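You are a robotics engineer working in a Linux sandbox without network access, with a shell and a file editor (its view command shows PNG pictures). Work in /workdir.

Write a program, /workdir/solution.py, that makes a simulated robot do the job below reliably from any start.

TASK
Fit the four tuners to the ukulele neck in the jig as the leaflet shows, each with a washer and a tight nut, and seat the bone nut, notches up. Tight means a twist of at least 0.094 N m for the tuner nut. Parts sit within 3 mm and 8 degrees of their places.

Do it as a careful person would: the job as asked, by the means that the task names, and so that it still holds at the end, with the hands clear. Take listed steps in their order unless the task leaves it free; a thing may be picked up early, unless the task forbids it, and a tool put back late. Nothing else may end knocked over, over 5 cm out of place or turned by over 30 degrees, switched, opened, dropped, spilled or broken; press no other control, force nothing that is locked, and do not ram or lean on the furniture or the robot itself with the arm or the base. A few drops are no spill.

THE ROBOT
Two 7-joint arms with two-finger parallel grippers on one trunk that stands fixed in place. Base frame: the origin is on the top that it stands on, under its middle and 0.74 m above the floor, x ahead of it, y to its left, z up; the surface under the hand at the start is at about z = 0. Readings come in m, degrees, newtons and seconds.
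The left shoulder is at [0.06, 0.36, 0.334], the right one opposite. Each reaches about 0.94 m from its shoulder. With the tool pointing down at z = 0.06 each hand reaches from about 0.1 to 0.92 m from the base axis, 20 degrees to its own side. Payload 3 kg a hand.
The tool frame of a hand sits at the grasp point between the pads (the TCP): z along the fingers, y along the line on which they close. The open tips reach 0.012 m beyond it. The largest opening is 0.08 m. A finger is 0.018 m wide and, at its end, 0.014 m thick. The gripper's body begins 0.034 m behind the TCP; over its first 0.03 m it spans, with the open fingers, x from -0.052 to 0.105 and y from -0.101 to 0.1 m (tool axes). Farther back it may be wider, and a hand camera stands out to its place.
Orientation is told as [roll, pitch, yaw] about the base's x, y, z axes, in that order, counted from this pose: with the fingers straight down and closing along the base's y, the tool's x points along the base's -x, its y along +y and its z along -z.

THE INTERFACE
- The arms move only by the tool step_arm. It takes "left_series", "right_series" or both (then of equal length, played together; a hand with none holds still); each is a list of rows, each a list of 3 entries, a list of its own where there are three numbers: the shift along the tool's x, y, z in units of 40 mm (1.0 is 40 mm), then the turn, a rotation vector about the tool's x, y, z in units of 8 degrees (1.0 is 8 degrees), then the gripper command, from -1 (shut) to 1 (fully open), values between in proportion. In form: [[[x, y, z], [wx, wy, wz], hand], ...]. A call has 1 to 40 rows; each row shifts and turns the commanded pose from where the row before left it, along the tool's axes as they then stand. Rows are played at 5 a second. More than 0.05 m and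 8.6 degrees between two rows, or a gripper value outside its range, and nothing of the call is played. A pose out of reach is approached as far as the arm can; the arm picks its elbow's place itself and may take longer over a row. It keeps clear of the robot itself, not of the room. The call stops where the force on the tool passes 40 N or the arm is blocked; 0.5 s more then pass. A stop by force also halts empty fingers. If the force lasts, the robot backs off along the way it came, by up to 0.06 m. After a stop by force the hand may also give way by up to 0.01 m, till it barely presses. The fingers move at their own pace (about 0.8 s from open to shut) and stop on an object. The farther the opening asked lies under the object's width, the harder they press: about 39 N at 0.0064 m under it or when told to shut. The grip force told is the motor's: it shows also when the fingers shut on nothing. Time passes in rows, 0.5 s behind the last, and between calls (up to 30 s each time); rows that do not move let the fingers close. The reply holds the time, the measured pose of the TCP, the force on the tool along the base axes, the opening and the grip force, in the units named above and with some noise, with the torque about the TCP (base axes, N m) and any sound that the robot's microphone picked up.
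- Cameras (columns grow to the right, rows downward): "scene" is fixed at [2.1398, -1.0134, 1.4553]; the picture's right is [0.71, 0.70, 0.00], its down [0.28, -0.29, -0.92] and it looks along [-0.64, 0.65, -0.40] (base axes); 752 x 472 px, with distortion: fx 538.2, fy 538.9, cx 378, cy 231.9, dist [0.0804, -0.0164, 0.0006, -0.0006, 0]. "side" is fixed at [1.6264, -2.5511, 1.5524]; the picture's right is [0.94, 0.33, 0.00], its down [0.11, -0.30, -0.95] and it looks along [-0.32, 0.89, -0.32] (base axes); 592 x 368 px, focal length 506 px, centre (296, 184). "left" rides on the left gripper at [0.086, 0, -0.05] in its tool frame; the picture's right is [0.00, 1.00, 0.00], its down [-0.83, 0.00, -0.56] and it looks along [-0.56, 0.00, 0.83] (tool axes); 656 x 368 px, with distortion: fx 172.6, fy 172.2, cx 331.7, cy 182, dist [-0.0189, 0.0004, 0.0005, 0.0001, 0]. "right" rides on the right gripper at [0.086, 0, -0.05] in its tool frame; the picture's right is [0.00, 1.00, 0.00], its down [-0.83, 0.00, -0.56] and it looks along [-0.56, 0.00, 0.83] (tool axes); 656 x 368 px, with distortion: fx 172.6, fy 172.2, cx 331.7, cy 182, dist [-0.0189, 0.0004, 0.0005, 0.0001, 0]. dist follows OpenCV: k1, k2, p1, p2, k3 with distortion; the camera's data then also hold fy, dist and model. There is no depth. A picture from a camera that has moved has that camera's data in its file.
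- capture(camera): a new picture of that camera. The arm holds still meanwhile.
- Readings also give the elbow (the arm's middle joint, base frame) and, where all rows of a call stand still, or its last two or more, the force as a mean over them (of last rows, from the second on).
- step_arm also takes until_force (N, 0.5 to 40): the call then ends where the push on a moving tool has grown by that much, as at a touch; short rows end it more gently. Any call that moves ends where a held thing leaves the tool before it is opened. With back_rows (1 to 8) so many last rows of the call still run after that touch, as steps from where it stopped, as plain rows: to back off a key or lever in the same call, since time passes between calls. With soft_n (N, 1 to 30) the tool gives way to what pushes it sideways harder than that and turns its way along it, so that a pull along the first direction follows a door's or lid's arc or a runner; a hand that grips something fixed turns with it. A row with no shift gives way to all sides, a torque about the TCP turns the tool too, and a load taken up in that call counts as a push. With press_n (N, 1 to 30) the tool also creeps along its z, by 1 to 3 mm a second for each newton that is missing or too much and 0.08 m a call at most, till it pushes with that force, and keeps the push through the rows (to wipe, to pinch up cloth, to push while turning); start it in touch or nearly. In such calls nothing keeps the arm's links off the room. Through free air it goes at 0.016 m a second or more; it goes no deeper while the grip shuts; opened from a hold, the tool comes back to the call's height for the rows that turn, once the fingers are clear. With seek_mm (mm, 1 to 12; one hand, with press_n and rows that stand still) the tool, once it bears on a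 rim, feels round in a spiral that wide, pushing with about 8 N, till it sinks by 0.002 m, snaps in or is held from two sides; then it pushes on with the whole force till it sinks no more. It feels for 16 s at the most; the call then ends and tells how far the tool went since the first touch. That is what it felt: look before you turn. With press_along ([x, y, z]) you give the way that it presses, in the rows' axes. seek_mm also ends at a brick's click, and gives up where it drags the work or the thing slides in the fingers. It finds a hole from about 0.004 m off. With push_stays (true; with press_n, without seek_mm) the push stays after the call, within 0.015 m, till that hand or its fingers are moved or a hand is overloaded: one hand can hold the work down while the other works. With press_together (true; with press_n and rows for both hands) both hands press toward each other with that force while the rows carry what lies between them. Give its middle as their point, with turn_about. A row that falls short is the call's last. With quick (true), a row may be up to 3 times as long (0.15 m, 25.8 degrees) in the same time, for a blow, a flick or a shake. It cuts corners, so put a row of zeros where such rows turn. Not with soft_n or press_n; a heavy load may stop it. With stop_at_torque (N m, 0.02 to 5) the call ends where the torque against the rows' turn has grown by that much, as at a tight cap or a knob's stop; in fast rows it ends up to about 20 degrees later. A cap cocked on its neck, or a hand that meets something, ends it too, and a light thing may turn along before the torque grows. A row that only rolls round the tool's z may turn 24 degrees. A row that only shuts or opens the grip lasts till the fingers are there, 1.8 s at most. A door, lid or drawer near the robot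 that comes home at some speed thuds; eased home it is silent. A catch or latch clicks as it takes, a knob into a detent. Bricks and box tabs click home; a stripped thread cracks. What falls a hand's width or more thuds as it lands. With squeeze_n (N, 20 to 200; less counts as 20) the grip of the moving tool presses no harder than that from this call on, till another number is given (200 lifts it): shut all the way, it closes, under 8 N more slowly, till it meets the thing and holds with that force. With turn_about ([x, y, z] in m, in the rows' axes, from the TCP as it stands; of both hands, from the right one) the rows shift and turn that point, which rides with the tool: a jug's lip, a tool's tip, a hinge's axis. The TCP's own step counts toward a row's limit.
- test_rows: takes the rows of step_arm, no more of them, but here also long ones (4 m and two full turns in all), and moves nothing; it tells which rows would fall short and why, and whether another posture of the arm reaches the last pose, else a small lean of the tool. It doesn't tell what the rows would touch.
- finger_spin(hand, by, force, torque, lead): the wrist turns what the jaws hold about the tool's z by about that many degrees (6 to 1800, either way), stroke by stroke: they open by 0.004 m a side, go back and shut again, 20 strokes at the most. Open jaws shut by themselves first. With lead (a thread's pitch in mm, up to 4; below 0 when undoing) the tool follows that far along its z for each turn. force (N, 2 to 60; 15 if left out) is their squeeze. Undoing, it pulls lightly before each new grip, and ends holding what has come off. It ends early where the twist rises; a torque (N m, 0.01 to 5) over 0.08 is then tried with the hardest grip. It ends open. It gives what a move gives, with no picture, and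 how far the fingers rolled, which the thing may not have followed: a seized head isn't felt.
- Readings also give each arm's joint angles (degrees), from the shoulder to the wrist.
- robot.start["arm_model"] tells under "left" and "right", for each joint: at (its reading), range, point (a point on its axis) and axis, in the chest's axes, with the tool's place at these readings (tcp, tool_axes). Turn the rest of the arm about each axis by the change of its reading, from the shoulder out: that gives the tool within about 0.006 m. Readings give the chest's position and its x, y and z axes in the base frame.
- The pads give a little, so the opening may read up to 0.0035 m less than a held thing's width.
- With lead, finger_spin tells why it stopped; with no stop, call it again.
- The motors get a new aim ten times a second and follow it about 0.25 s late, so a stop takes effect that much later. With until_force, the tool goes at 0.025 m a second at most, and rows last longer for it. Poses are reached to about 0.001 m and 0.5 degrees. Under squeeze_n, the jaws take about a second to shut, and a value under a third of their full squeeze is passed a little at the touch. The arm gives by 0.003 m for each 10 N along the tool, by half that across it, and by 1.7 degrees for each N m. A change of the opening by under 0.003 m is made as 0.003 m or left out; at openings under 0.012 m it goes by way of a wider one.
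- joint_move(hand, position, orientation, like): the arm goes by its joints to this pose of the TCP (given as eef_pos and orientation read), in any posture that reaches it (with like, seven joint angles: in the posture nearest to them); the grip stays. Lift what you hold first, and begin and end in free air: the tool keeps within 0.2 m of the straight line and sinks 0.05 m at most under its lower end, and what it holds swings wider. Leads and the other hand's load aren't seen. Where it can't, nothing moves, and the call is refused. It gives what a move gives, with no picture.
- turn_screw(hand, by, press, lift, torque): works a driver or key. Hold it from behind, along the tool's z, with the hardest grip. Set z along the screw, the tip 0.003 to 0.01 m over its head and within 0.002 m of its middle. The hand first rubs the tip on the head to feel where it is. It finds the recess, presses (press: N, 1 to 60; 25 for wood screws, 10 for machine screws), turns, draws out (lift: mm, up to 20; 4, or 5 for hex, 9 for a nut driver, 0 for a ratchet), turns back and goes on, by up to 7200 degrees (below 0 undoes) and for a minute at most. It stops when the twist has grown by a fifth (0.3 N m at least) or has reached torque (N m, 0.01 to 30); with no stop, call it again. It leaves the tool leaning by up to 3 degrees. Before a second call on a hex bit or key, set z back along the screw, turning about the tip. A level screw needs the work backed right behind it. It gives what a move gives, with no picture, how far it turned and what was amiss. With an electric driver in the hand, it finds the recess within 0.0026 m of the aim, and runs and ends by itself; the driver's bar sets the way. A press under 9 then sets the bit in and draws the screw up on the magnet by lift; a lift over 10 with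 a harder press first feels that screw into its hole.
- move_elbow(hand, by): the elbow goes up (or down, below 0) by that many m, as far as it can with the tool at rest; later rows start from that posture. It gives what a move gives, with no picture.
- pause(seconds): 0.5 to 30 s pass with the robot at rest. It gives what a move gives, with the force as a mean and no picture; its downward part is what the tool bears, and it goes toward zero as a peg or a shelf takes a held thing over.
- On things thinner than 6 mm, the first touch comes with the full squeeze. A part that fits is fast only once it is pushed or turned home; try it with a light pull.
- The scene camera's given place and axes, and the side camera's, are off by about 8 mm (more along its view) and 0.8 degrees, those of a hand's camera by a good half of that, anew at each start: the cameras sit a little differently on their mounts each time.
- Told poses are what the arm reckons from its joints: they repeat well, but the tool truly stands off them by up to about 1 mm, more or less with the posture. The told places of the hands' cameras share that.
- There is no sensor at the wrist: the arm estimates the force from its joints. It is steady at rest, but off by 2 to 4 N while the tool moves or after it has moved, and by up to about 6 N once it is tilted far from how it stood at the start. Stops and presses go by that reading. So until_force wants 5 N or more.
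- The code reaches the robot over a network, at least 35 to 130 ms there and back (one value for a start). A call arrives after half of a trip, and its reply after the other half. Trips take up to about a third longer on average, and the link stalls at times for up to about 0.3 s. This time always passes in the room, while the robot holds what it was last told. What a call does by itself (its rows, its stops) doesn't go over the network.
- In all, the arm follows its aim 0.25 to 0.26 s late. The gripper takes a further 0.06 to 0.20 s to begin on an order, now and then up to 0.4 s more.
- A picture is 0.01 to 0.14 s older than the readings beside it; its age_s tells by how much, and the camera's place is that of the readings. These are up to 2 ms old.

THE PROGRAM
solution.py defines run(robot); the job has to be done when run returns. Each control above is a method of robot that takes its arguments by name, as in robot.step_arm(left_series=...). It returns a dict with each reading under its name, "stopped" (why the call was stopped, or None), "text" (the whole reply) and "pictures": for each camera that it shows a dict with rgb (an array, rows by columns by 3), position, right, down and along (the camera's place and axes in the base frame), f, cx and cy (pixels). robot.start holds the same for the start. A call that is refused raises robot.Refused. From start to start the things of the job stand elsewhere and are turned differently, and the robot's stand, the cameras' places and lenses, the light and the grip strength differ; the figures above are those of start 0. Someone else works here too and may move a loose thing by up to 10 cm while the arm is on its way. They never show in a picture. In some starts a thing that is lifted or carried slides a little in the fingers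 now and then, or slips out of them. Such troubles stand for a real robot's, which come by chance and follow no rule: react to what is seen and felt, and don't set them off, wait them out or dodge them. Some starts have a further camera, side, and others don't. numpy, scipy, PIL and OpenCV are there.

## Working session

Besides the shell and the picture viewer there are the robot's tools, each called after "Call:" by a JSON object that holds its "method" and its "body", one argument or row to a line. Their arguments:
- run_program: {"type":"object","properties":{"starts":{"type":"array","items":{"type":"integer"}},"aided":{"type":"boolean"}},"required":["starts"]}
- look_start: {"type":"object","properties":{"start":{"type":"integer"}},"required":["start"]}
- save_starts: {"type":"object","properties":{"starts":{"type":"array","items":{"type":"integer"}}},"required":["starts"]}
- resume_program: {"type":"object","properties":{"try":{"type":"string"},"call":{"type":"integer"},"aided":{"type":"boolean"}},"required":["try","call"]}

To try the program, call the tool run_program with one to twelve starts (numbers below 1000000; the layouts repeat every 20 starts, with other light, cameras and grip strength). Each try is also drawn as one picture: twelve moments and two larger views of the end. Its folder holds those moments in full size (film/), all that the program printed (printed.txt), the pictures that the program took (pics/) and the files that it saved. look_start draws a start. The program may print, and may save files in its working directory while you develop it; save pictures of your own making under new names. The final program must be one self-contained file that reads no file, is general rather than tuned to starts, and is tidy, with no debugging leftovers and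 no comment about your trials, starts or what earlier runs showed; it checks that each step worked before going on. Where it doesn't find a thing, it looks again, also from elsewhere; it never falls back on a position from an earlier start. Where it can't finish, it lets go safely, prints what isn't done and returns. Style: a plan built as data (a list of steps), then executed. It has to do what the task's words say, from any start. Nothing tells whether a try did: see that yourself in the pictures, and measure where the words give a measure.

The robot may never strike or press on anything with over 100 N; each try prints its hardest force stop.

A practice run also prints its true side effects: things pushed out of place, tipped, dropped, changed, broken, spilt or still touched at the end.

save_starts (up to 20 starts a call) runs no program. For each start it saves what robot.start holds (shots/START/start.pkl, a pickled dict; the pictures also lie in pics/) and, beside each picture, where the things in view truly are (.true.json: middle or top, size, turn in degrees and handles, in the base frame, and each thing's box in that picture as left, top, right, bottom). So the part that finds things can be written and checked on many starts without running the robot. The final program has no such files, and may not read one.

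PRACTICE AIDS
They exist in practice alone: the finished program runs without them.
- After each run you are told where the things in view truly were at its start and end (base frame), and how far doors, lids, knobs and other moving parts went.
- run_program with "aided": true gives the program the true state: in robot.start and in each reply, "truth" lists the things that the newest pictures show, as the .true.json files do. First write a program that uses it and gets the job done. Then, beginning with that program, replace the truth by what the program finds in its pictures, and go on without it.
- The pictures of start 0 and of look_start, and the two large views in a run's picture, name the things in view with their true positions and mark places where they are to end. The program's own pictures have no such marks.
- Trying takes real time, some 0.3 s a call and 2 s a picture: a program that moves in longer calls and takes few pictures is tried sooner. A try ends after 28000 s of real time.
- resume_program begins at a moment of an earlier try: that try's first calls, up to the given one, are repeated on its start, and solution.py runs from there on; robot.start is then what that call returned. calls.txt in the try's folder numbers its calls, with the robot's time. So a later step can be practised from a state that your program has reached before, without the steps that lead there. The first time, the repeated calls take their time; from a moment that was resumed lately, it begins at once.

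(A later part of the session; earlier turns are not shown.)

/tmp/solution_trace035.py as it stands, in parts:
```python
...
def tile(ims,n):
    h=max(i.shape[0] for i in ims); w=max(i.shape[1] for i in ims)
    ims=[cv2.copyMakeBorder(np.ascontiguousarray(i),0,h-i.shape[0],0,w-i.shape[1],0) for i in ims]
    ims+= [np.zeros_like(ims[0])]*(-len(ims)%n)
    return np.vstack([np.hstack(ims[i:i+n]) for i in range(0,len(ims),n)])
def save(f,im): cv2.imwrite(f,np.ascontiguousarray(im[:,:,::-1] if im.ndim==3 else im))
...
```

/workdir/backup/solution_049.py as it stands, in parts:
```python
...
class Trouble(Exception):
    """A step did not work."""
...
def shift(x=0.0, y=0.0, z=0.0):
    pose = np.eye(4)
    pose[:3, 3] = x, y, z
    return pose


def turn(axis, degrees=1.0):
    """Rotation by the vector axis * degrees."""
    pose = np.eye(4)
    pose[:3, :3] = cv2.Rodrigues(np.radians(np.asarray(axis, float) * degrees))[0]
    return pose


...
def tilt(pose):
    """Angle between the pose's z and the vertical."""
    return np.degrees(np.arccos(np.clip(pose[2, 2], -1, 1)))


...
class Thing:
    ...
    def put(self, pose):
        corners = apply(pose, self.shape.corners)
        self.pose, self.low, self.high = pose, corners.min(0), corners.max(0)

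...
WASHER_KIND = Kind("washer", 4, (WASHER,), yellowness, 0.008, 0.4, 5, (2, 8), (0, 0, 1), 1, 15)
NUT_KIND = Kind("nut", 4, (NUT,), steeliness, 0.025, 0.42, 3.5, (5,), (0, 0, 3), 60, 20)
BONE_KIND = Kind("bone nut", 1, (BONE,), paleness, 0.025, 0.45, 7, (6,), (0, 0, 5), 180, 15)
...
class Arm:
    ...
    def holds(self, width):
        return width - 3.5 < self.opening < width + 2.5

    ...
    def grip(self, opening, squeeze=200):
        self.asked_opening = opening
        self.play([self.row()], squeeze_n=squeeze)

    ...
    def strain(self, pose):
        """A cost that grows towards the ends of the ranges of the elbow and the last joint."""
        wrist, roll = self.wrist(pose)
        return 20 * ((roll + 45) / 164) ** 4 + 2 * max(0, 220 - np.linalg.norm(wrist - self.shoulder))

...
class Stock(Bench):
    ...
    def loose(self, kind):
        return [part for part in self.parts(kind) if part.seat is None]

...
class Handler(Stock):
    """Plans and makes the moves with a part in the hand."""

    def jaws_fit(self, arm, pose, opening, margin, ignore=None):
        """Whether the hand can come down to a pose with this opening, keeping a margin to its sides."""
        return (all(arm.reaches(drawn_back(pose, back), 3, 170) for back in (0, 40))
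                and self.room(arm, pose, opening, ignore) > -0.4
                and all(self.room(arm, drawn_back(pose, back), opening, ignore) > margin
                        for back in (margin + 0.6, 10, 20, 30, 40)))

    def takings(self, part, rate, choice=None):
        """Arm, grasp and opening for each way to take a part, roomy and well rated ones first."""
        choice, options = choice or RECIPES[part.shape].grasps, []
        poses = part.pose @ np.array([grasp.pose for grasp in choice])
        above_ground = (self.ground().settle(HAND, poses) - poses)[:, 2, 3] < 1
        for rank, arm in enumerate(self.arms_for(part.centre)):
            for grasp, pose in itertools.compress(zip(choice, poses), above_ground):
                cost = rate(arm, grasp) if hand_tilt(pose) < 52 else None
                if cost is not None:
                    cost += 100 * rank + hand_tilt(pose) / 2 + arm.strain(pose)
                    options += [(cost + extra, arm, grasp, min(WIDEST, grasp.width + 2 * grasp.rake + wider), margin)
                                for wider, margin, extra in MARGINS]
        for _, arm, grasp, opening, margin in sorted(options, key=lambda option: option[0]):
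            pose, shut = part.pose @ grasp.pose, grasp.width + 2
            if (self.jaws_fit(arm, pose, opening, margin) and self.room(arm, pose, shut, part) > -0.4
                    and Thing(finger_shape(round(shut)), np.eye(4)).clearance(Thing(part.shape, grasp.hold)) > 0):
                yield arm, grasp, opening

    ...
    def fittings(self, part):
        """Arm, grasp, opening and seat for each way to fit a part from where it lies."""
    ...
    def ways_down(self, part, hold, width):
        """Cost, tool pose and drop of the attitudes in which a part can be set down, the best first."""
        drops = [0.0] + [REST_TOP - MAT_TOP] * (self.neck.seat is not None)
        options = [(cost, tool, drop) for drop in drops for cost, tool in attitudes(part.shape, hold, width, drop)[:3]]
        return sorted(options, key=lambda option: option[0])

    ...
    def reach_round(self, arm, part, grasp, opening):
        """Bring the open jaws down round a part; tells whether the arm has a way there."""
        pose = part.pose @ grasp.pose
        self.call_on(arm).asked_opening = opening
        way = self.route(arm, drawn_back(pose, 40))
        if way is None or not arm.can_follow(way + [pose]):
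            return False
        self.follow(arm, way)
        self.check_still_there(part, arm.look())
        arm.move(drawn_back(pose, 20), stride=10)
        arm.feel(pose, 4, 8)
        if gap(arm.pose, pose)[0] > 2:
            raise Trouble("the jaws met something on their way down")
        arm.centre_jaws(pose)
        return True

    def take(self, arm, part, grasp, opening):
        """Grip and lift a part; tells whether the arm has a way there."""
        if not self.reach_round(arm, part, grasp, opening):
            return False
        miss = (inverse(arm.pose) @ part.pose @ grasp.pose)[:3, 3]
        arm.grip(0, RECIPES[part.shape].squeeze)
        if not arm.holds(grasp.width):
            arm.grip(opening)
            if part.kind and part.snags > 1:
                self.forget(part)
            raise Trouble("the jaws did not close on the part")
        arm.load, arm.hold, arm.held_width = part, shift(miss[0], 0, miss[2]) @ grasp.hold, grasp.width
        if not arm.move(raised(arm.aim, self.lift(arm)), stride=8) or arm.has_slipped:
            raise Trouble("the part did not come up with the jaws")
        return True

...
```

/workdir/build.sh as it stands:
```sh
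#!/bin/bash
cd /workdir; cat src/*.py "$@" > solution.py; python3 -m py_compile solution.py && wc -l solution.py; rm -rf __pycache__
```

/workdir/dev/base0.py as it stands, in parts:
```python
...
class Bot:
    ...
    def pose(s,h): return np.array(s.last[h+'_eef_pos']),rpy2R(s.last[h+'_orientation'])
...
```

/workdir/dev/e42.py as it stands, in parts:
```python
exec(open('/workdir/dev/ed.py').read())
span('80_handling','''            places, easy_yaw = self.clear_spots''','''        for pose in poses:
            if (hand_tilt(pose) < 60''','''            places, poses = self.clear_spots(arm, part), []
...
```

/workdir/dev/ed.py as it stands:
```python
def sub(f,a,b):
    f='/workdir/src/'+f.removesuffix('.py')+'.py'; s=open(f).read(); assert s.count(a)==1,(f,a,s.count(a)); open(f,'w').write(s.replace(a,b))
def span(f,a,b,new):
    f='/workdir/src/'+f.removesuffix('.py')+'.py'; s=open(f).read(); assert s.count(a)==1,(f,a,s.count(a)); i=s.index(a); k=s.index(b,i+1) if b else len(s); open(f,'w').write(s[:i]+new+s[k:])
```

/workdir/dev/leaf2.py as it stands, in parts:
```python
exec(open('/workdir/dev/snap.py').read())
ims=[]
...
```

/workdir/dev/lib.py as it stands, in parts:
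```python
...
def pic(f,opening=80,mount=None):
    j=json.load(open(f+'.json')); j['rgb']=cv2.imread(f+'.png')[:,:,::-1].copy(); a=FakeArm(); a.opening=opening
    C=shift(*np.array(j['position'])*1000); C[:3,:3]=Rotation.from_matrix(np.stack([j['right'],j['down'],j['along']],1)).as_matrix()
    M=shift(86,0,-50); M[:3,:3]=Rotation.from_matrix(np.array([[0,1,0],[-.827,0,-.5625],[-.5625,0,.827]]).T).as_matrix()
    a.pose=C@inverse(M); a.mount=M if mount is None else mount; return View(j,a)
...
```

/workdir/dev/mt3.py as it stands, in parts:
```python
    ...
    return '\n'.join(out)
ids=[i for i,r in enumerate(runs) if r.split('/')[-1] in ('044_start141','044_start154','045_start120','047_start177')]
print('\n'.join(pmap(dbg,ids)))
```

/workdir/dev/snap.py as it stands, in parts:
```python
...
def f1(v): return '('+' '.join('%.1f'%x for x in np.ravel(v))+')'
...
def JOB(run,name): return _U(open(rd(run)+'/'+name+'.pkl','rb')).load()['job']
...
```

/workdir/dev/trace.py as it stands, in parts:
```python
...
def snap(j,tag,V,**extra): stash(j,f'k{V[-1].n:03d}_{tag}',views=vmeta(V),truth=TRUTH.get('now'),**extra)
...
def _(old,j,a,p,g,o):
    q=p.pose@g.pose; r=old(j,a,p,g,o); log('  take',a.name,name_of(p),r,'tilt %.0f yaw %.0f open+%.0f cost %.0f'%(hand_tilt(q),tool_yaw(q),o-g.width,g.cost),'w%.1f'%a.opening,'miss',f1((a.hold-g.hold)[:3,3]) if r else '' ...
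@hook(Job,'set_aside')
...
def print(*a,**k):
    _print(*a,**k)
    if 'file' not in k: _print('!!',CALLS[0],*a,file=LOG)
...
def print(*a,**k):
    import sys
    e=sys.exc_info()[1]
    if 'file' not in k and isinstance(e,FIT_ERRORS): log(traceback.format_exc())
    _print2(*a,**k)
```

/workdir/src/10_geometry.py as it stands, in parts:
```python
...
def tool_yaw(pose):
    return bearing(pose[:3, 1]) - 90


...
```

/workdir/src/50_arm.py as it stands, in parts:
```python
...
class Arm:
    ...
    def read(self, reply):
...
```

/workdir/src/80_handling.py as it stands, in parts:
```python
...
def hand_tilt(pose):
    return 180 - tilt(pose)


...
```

View /workdir/v/a.png

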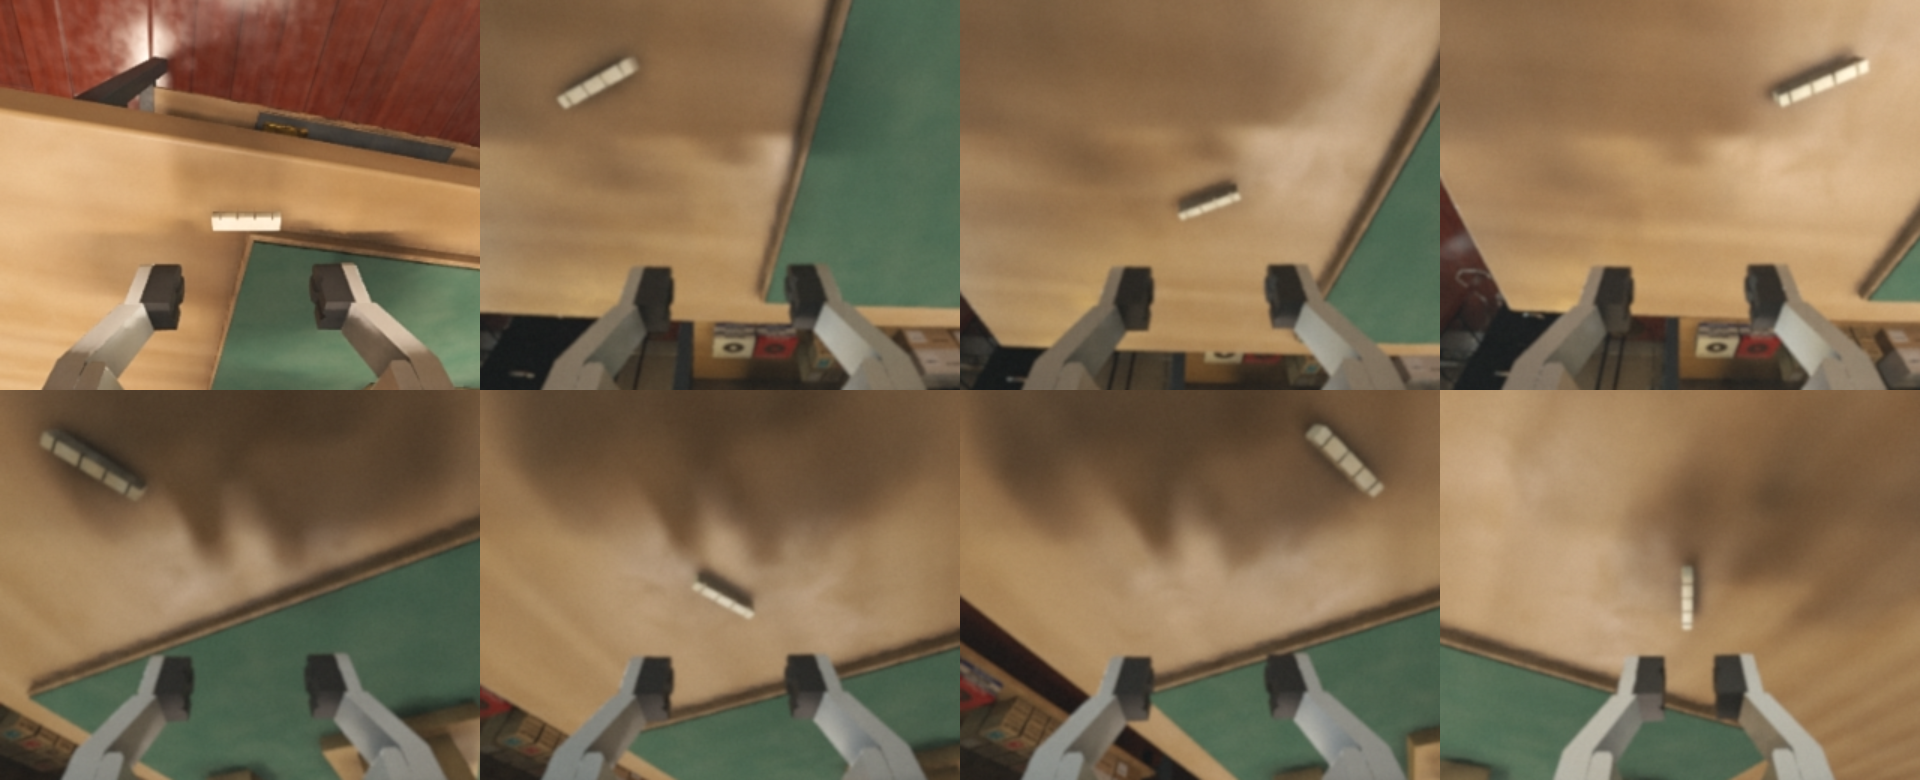

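```bash
cd /workdir && rm -f v/a.png && cat > dev/b317.py <<'E'
exec(open('/workdir/dev/lib.py').read())
r='/workdir/runs/049_start317'
P=sorted((f for f in glob.glob(r+'/pics/*.png') if not f.split('/')[-1].startswith('000')),key=lambda f:int(f.split('/')[-1].split('_')[0]))
C=[int(l.split()[0]) for l in open(r+'/calls.txt') if 'capture' in l]
ims=[]
for k,(f,n) in enumerate(zip(P,C)):
    v=pic(f[:-4])
    if 742<n<955 and (C[k+1]-n>4 or n<810):
        print(n,f[-8:-4],np.round(v.tool[:3,3],1),'yaw %.0f tilt %.0f'%(tool_yaw(v.tool),hand_tilt(v.tool)),np.round(v.tool[:3,2],2))
        if n>790: ims.append(cv2.resize(v.rgb[60:320,168:488],None,fx=1.5,fy=1.5))
save('/workdir/v/a.png',tile(ims[:12],4))
E
python3 dev/b317.py
```

```text
757 ight [598.2  50.9 105.1] yaw 45 tilt 0 [-0.  0. -1.]
760 ight [592.3 -34.7 107.1] yaw 45 tilt 0 [ 0.  0. -1.]
763 ight [676.8 -28.  106.3] yaw 45 tilt 0 [ 0. -0. -1.]
766 ight [510.1 -10.4 104.2] yaw -235 tilt 0 [ 0. -0. -1.]
769 ight [591.7 -31.8 103.3] yaw -235 tilt 0 [ 0. -0. -1.]
772 ight [599.8  52.4 102.9] yaw -235 tilt 0 [ 0.  0. -1.]
776 ight [595.  -33.5 104.7] yaw 30 tilt 35 [-0.49 -0.28 -0.82]
790 ight [598.9  51.2 115.2] yaw 45 tilt 0 [-0.  0. -1.]
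793 ight [591.9 -34.  115.5] yaw 45 tilt 0 [ 0.  0. -1.]
796 ight [676.5 -26.4 115.5] yaw 45 tilt 0 [ 0.  0. -1.]
799 ight [498.8 -19.4 103.6] yaw -235 tilt 0 [ 0.  0. -1.]
802 ight [582.  -41.  103.1] yaw -235 tilt 0 [ 0.  0. -1.]
805 ight [589.   44.2 103. ] yaw -235 tilt 0 [ 0.  0. -1.]
809 ight [582.5 -44.3 104.6] yaw 44 tilt 45 [ 0.51  0.49 -0.71]
829 ight [582.1 -43.9 104.1] yaw 44 tilt 45 [ 0.51  0.5  -0.71]
846 ight [582.9 -44.5 104.2] yaw 44 tilt 45 [ 0.51  0.49 -0.71]
866 ight [582.5 -44.5 104.7] yaw 44 tilt 45 [ 0.51  0.49 -0.71]
886 ight [581.9 -44.1 103.6] yaw 44 tilt 46 [ 0.53  0.49 -0.69]
906 ight [581.8 -45.1 104.6] yaw 44 tilt 45 [ 0.51  0.49 -0.7 ]
925 ight [582.5 -44.  105. ] yaw 44 tilt 45 [ 0.5   0.5  -0.71]
943 ight [582.3 -44.1 104.2] yaw 44 tilt 45 [ 0.51  0.49 -0.71]
```

View /workdir/v/a.png

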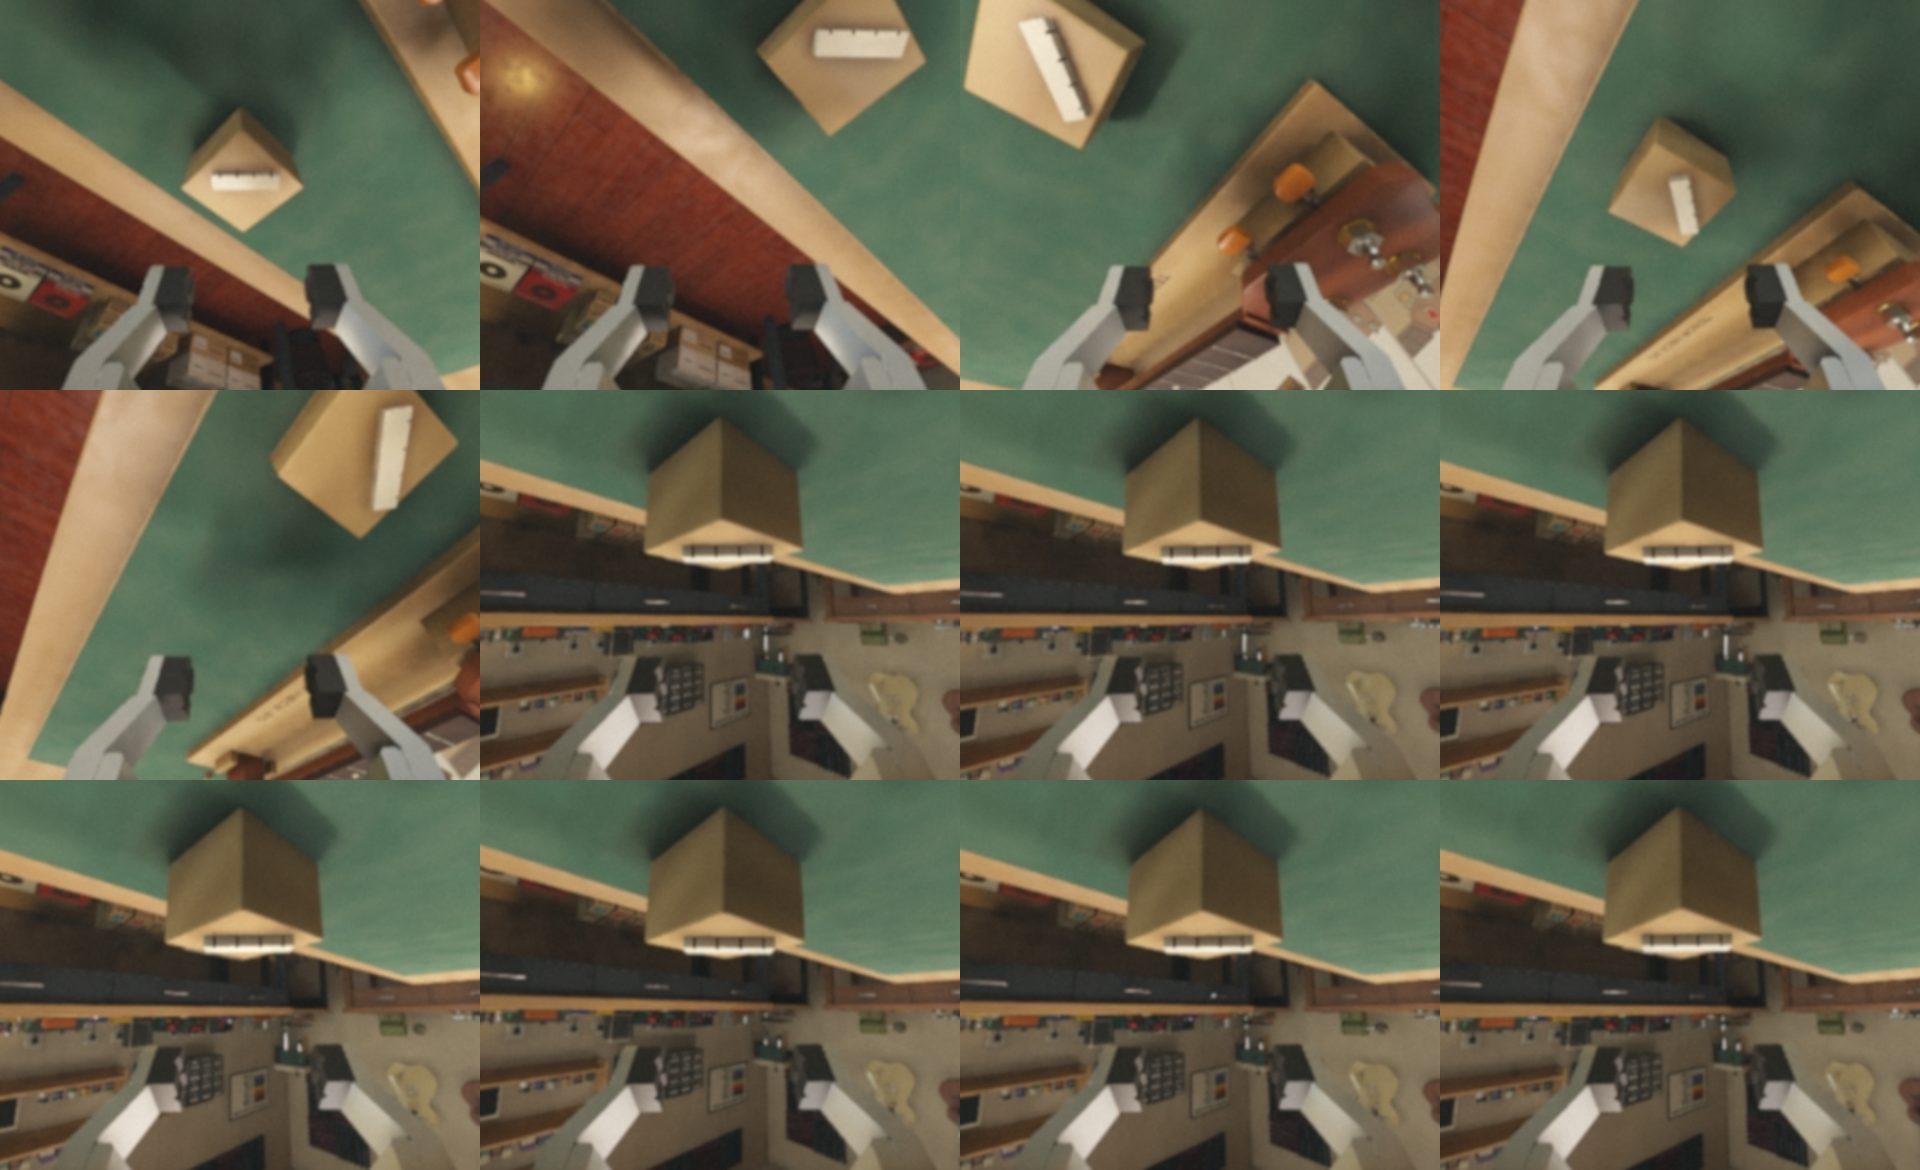

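```bash
cd /workdir && cat > solution.py <<'E'
import numpy as np
def run(robot):
    def show(r):
        print(np.round(np.array(r['right_eef_pos'])*1000,1), r['right_orientation'], 'F', r['right_contact_force'], 'j', r['right_joint angles'], r.get('stopped'), [ (k,r[k]) for k in r if 'reach' in k])
    show(robot.start)
    g=robot.start['right_width']*1000/40-1
    # straight down in the base frame, in the tool's axes
    from scipy.spatial.transform import Rotation
    R=Rotation.from_euler('xyz',robot.start['right_orientation'],degrees=True).as_matrix()@np.diag([-1,1,-1])
    d=R.T@np.array([0,0,-1.0])
    for k in range(8):
        r=robot.step_arm(right_series=[[(d*2.5/40).tolist(),[0,0,0],g]]*2+[[[0,0,0],[0,0,0],g]]*2,until_force=8); show(r)
    show(robot.pause(seconds=1))
    robot.capture(camera='scene'); robot.capture(camera='right')
E
```

```text
(no output)
```

Call:
{"method": "resume_program", "body": {
  "try": "runs/049_start317",
  "call": 809,
  "aided": true
}}

```text
start 317: the program ran to its end; ended at 1646 s after 11 calls; force stops 0; side effects: none; picture: runs/050_start317/film.png
truly, at the start (base frame, m): ukulele tuner middle [0.445, -0.205, 0.032], turned 154.0 degrees; ukulele tuner middle [0.36, -0.286, 0.012], turned -65.0 degrees; ukulele tuner middle [0.575, -0.142, 0.032], turned -169.0 degrees; ukulele tuner middle [0.338, -0.195, 0.032], turned 165.0 degrees; ukulele neck middle [0.605, 0.178, 0.038], turned 92.0 degrees; brass tuner washer middle [0.425, 0.368, 0.019], turned 90.0 degrees; brass tuner washer middle [0.425, 0.414, 0.019], turned 90.0 degrees; brass tuner washer middle [0.379, 0.368, 0.019], turned 90.0 degrees; brass tuner washer middle [0.379, 0.414, 0.019], turned 90.0 degrees; white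 bone nut middle [0.659, 0.472, 0.003], turned 10.0 degrees; tuner nut middle [0.318, 0.437, 0.003], turned -25.0 degrees; tuner nut middle [0.52, 0.484, 0.003], turned -33.0 degrees; tuner nut middle [0.425, 0.426, 0.013], turned -161.0 degrees; tuner nut middle [0.49, 0.376, 0.013], turned -115.0 degrees; ukulele board middle [0.495, 0.11, 0.024], turned 90.0 degrees; maple neck jig middle [0.425, 0.11, 0.033], turned 90.0 degrees
truly, at the end (base frame, m): ukulele tuner middle [0.458, -0.015, 0.069], turned 89.0 degrees; ukulele tuner middle [0.458, -0.062, 0.069], turned 88.0 degrees; ukulele tuner middle [0.394, -0.015, 0.069], turned 89.0 degrees; ukulele tuner middle [0.394, -0.061, 0.069], turned 88.0 degrees; ukulele neck middle [0.427, 0.112, 0.05], turned 90.0 degrees; brass tuner washer middle [0.445, -0.017, 0.073], turned 84.0 degrees; brass tuner washer middle [0.445, -0.063, 0.073], turned 49.0 degrees; brass tuner washer middle [0.407, -0.017, 0.073], turned 93.0 degrees; brass tuner washer middle [0.407, -0.063, 0.073], turned 38.0 degrees; white bone nut middle [0.584, -0.044, 0.051], turned 7.0 degrees; tuner nut middle [0.445, -0.017, 0.077], turned -146.0 degrees; tuner nut middle [0.407, -0.017, 0.077], turned -85.0 degrees; tuner nut middle [0.445, -0.063, 0.077], turned 154.0 degrees; tuner nut middle [0.407, -0.063, 0.077], turned -147.0 degrees; ukulele board middle [0.495, 0.11, 0.024], turned 90.0 degrees; maple neck jig middle [0.426, 0.11, 0.033], turned 90.0 degrees
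[582.8 -44.8 104. ] [-0.2, -44.9, 44.1] F [0.9, 1.8, -1.4] j [-16.1, 48.2, 52.1, 132.5, 25.0, -32.7, -60.0] None []
[582.5 -44.8  98.6] [-0.2, -44.9, 44.1] F [0.2, 1.0, -1.3] j [-14.7, 47.9, 49.9, 132.6, 22.1, -32.7, -56.8] None []
[582.4 -45.   93.5] [-0.2, -44.9, 44.1] F [0.3, 0.7, -0.9] j [-13.2, 47.6, 47.6, 132.6, 19.3, -32.7, -53.6] None []
[582.4 -45.   88.4] [-0.2, -44.9, 44.1] F [0.5, -0.3, -1.2] j [-11.3, 47.0, 44.7, 132.6, 15.8, -32.7, -49.6] None []
[582.6 -44.6  83.2] [-0.2, -44.9, 44.1] F [0.2, 0.3, -1.8] j [-8.6, 46.3, 41.0, 132.6, 11.6, -32.7, -44.4] None []
[582.5 -45.   78.8] [-0.2, -44.9, 44.1] F [0.3, 1.2, -1.2] j [-4.9, 44.9, 35.7, 132.6, 5.7, -32.8, -37.0] None []
[582.6 -45.   73.5] [-0.2, -44.9, 44.1] F [0.3, 0.8, -1.1] j [-1.2, 44.2, 30.7, 132.3, 0.6, -33.0, -30.6] None []
[582.5 -45.2  73.3] [-0.2, -44.9, 44.1] F [-0.4, 0.9, -0.7] j [-2.5, 44.7, 32.4, 132.3, 2.2, -33.0, -32.9] None [('right hand out of reach, approached as far as the arm can', 'row 1 (row 1: joint 6 at its end (1 is at the shoulder); short by 0.003 m and 0.0 degrees)')]
[583.2 -44.7  69.5] [-0.2, -44.9, 44.1] F [0.4, 1.1, -0.9] j [-2.2, 45.4, 32.1, 131.8, 2.1, -33.3, -33.0] None []
[583.2 -44.7  69.5] [-0.2, -44.9, 44.1] F [0.4, 1.1, -0.9] j [-2.2, 45.4, 32.1, 131.8, 2.1, -33.3, -33.0] None []
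```

```bash
cd /workdir && ./build.sh && cmp solution.py backup/solution_049.py && python3 - <<'E'
exec(open('/workdir/dev/ed.py').read())
sub('80_handling','''    """Plans and makes the moves with a part in the hand."""

''','''    """Plans and makes the moves with a part in the hand."""

    def __init__(self, robot):
        super().__init__(robot)
        self.failed_grasps = []  # tool poses

    def failures_like(self, pose):
        return sum((np.abs(pose - failed) < (0.2, 0.2, 0.2, 10)).all() for failed in self.failed_grasps)

''')
sub('80_handling','''                    cost += 100 * rank + hand_tilt(pose) / 2 + arm.strain(pose)
''','''                    cost += 100 * rank + hand_tilt(pose) / 2 + arm.strain(pose) + 15 * self.failures_like(pose) ** 2
''')
sub('80_handling','''            raise Trouble("the jaws met something on their way down")''','''            self.failed_grasps.append(pose)
            raise Trouble("the jaws did not get down round the part")''')
sub('80_handling','''        if not arm.holds(grasp.width):
            arm.grip(opening)
''','''        if not arm.holds(grasp.width):
            self.failed_grasps.append(part.pose @ grasp.pose)
            arm.grip(opening)
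''')
E
cat > dev/fg.py <<'E'
exec(open('/workdir/dev/snap.py').read())
J=JOB('047_start177','step19'); J.failed_grasps=[]
b=J.loose(BONE_KIND)[0]
def rate(_,g): return J.ways_down(b,g.hold,g.width)[0][0]+g.cost/2
for sgn in (1,-1):
    J.failed_grasps=[]
    b.put(shift(584,-44,50.5)@turn(Z,44)@turn(Y,90*sgn)@shift(0,0,-5))
    for k in range(5):
        t=time.time(); a,g,o=next(J.takings(b,rate)); p=b.pose@g.pose
        w=J.ways_down(b,g.hold,g.width)[0]
        print(sgn,k,a.name,f1(p[:3,3]),'yaw %.0f tilt %.0f'%(tool_yaw(p),hand_tilt(p)),np.round(p[:3,2],2),o,'cost %.0f'%rate(a,g),'down tilt %.0f drop %.0f'%(tilt(w[1]@g.hold),w[2]),'%.1fs'%(time.time()-t)); J.failed_grasps.append(p)
J=JOB('047_start177','step11'); J.failed_grasps=[]
for kind in (WASHER_KIND,NUT_KIND):
  b=J.loose(kind)[0]
  for k in range(4):
    t=time.time(); x=next(J.fittings(b),None)
    if not x: print('none'); break
    a,g,o,s=x; p=b.pose@g.pose; print(kind.name,k,a.name,f1(p[:3,3]),'yaw %.0f tilt %.0f'%(tool_yaw(p),hand_tilt(p)),o,g.cost,'%.1fs'%(time.time()-t)); J.failed_grasps.append(p)
E
OMP_NUM_THREADS=1 timeout 300 python3 dev/fg.py
```

```text
2208 solution.py
1 0 right (584.9 -43.1 63.7) yaw 44 tilt 40 [-0.46 -0.45 -0.77] 50.0 cost 64 down tilt 5 drop 38 0.5s
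1 1 right (584.9 -43.1 63.7) yaw -136 tilt 40 [-0.46 -0.45 -0.77] 50.0 cost 56 down tilt 5 drop 0 0.4s
1 2 right (584.9 -43.1 63.7) yaw 44 tilt 40 [-0.46 -0.45 -0.77] 50.0 cost 64 down tilt 5 drop 38 0.4s
1 3 right (584.9 -43.1 63.7) yaw -136 tilt 40 [-0.46 -0.45 -0.77] 50.0 cost 56 down tilt 5 drop 0 0.4s
1 4 right (582.4 -45.5 63.5) yaw 44 tilt 25 [-0.3  -0.29 -0.91] 50.0 cost 97 down tilt 20 drop 38 0.4s
-1 0 right (582.3 -45.7 63.5) yaw 44 tilt 45 [ 0.51  0.49 -0.71] 50.0 cost 45 down tilt 0 drop 0 0.4s
-1 1 right (582.3 -45.7 63.5) yaw 44 tilt 45 [ 0.51  0.49 -0.71] 50.0 cost 45 down tilt 0 drop 0 0.5s
-1 2 right (584.8 -43.3 63.7) yaw 44 tilt 30 [ 0.36  0.35 -0.87] 50.0 cost 78 down tilt 15 drop 0 0.5s
-1 3 right (584.8 -43.3 63.7) yaw 44 tilt 30 [ 0.36  0.35 -0.87] 50.0 cost 78 down tilt 15 drop 0 0.5s
-1 4 right (577.9 -49.9 60.7) yaw 44 tilt 5 [ 0.06  0.06 -1.  ] 50.0 cost 113 down tilt 30 drop 38 0.4s
washer 0 left (425.8 414.0 24.3) yaw -77 tilt 0 31.0 0.0 0.1s
washer 1 left (425.8 414.0 24.3) yaw -92 tilt 0 31.0 0.0 0.1s
washer 2 left (425.8 414.0 24.3) yaw -107 tilt 0 31.0 0.0 0.1s
washer 3 left (426.1 415.1 25.4) yaw 73 tilt 10 31.0 5.0 0.2s
none
```

```bash
cd /workdir && ./build.sh && awk 'length>120' solution.py | wc -l && diff backup/solution_049.py solution.py; OMP_NUM_THREADS=1 timeout 240 python3 dev/plan_test.py '[4,17]' 2>&1 | tail -8 | cut -c1-200; cp -r src backup/src_051; cp solution.py backup/solution_051.py
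```

```text
2217 solution.py
0
1704a1705,1711
>     def __init__(self, robot):
>         super().__init__(robot)
>         self.failed_grasps = []  # tool poses
> 
>     def failures_like(self, pose):
>         return sum((np.abs(pose - failed) < (0.2, 0.2, 0.2, 10)).all() for failed in self.failed_grasps)
> 
1721c1728
<                     cost += 100 * rank + hand_tilt(pose) / 2 + arm.strain(pose)
---
>                     cost += 100 * rank + hand_tilt(pose) / 2 + arm.strain(pose) + 15 * self.failures_like(pose) ** 2
1830c1837,1838
<             raise Trouble("the jaws met something on their way down")
---
>             self.failed_grasps.append(pose)
>             raise Trouble("the jaws did not get down round the part")
1840a1849
>             self.failed_grasps.append(part.pose @ grasp.pose)
4: Tr20-- T-- T-- Tr7-- K Wl15--- W--- Wl0/w5--- W--- N--- N--- Nl0/w9--- N[l20 t0>0]^-- Bl28--- 7
17: T-- T[r20 t90>15]-- T-- K Wl15--- W--- Wl10--- W^-- N--- N[l0 t0>0]--- N[l0 t0>0]--- N^-- B[l0 t90>35][r15 t35>0]--- 12
```

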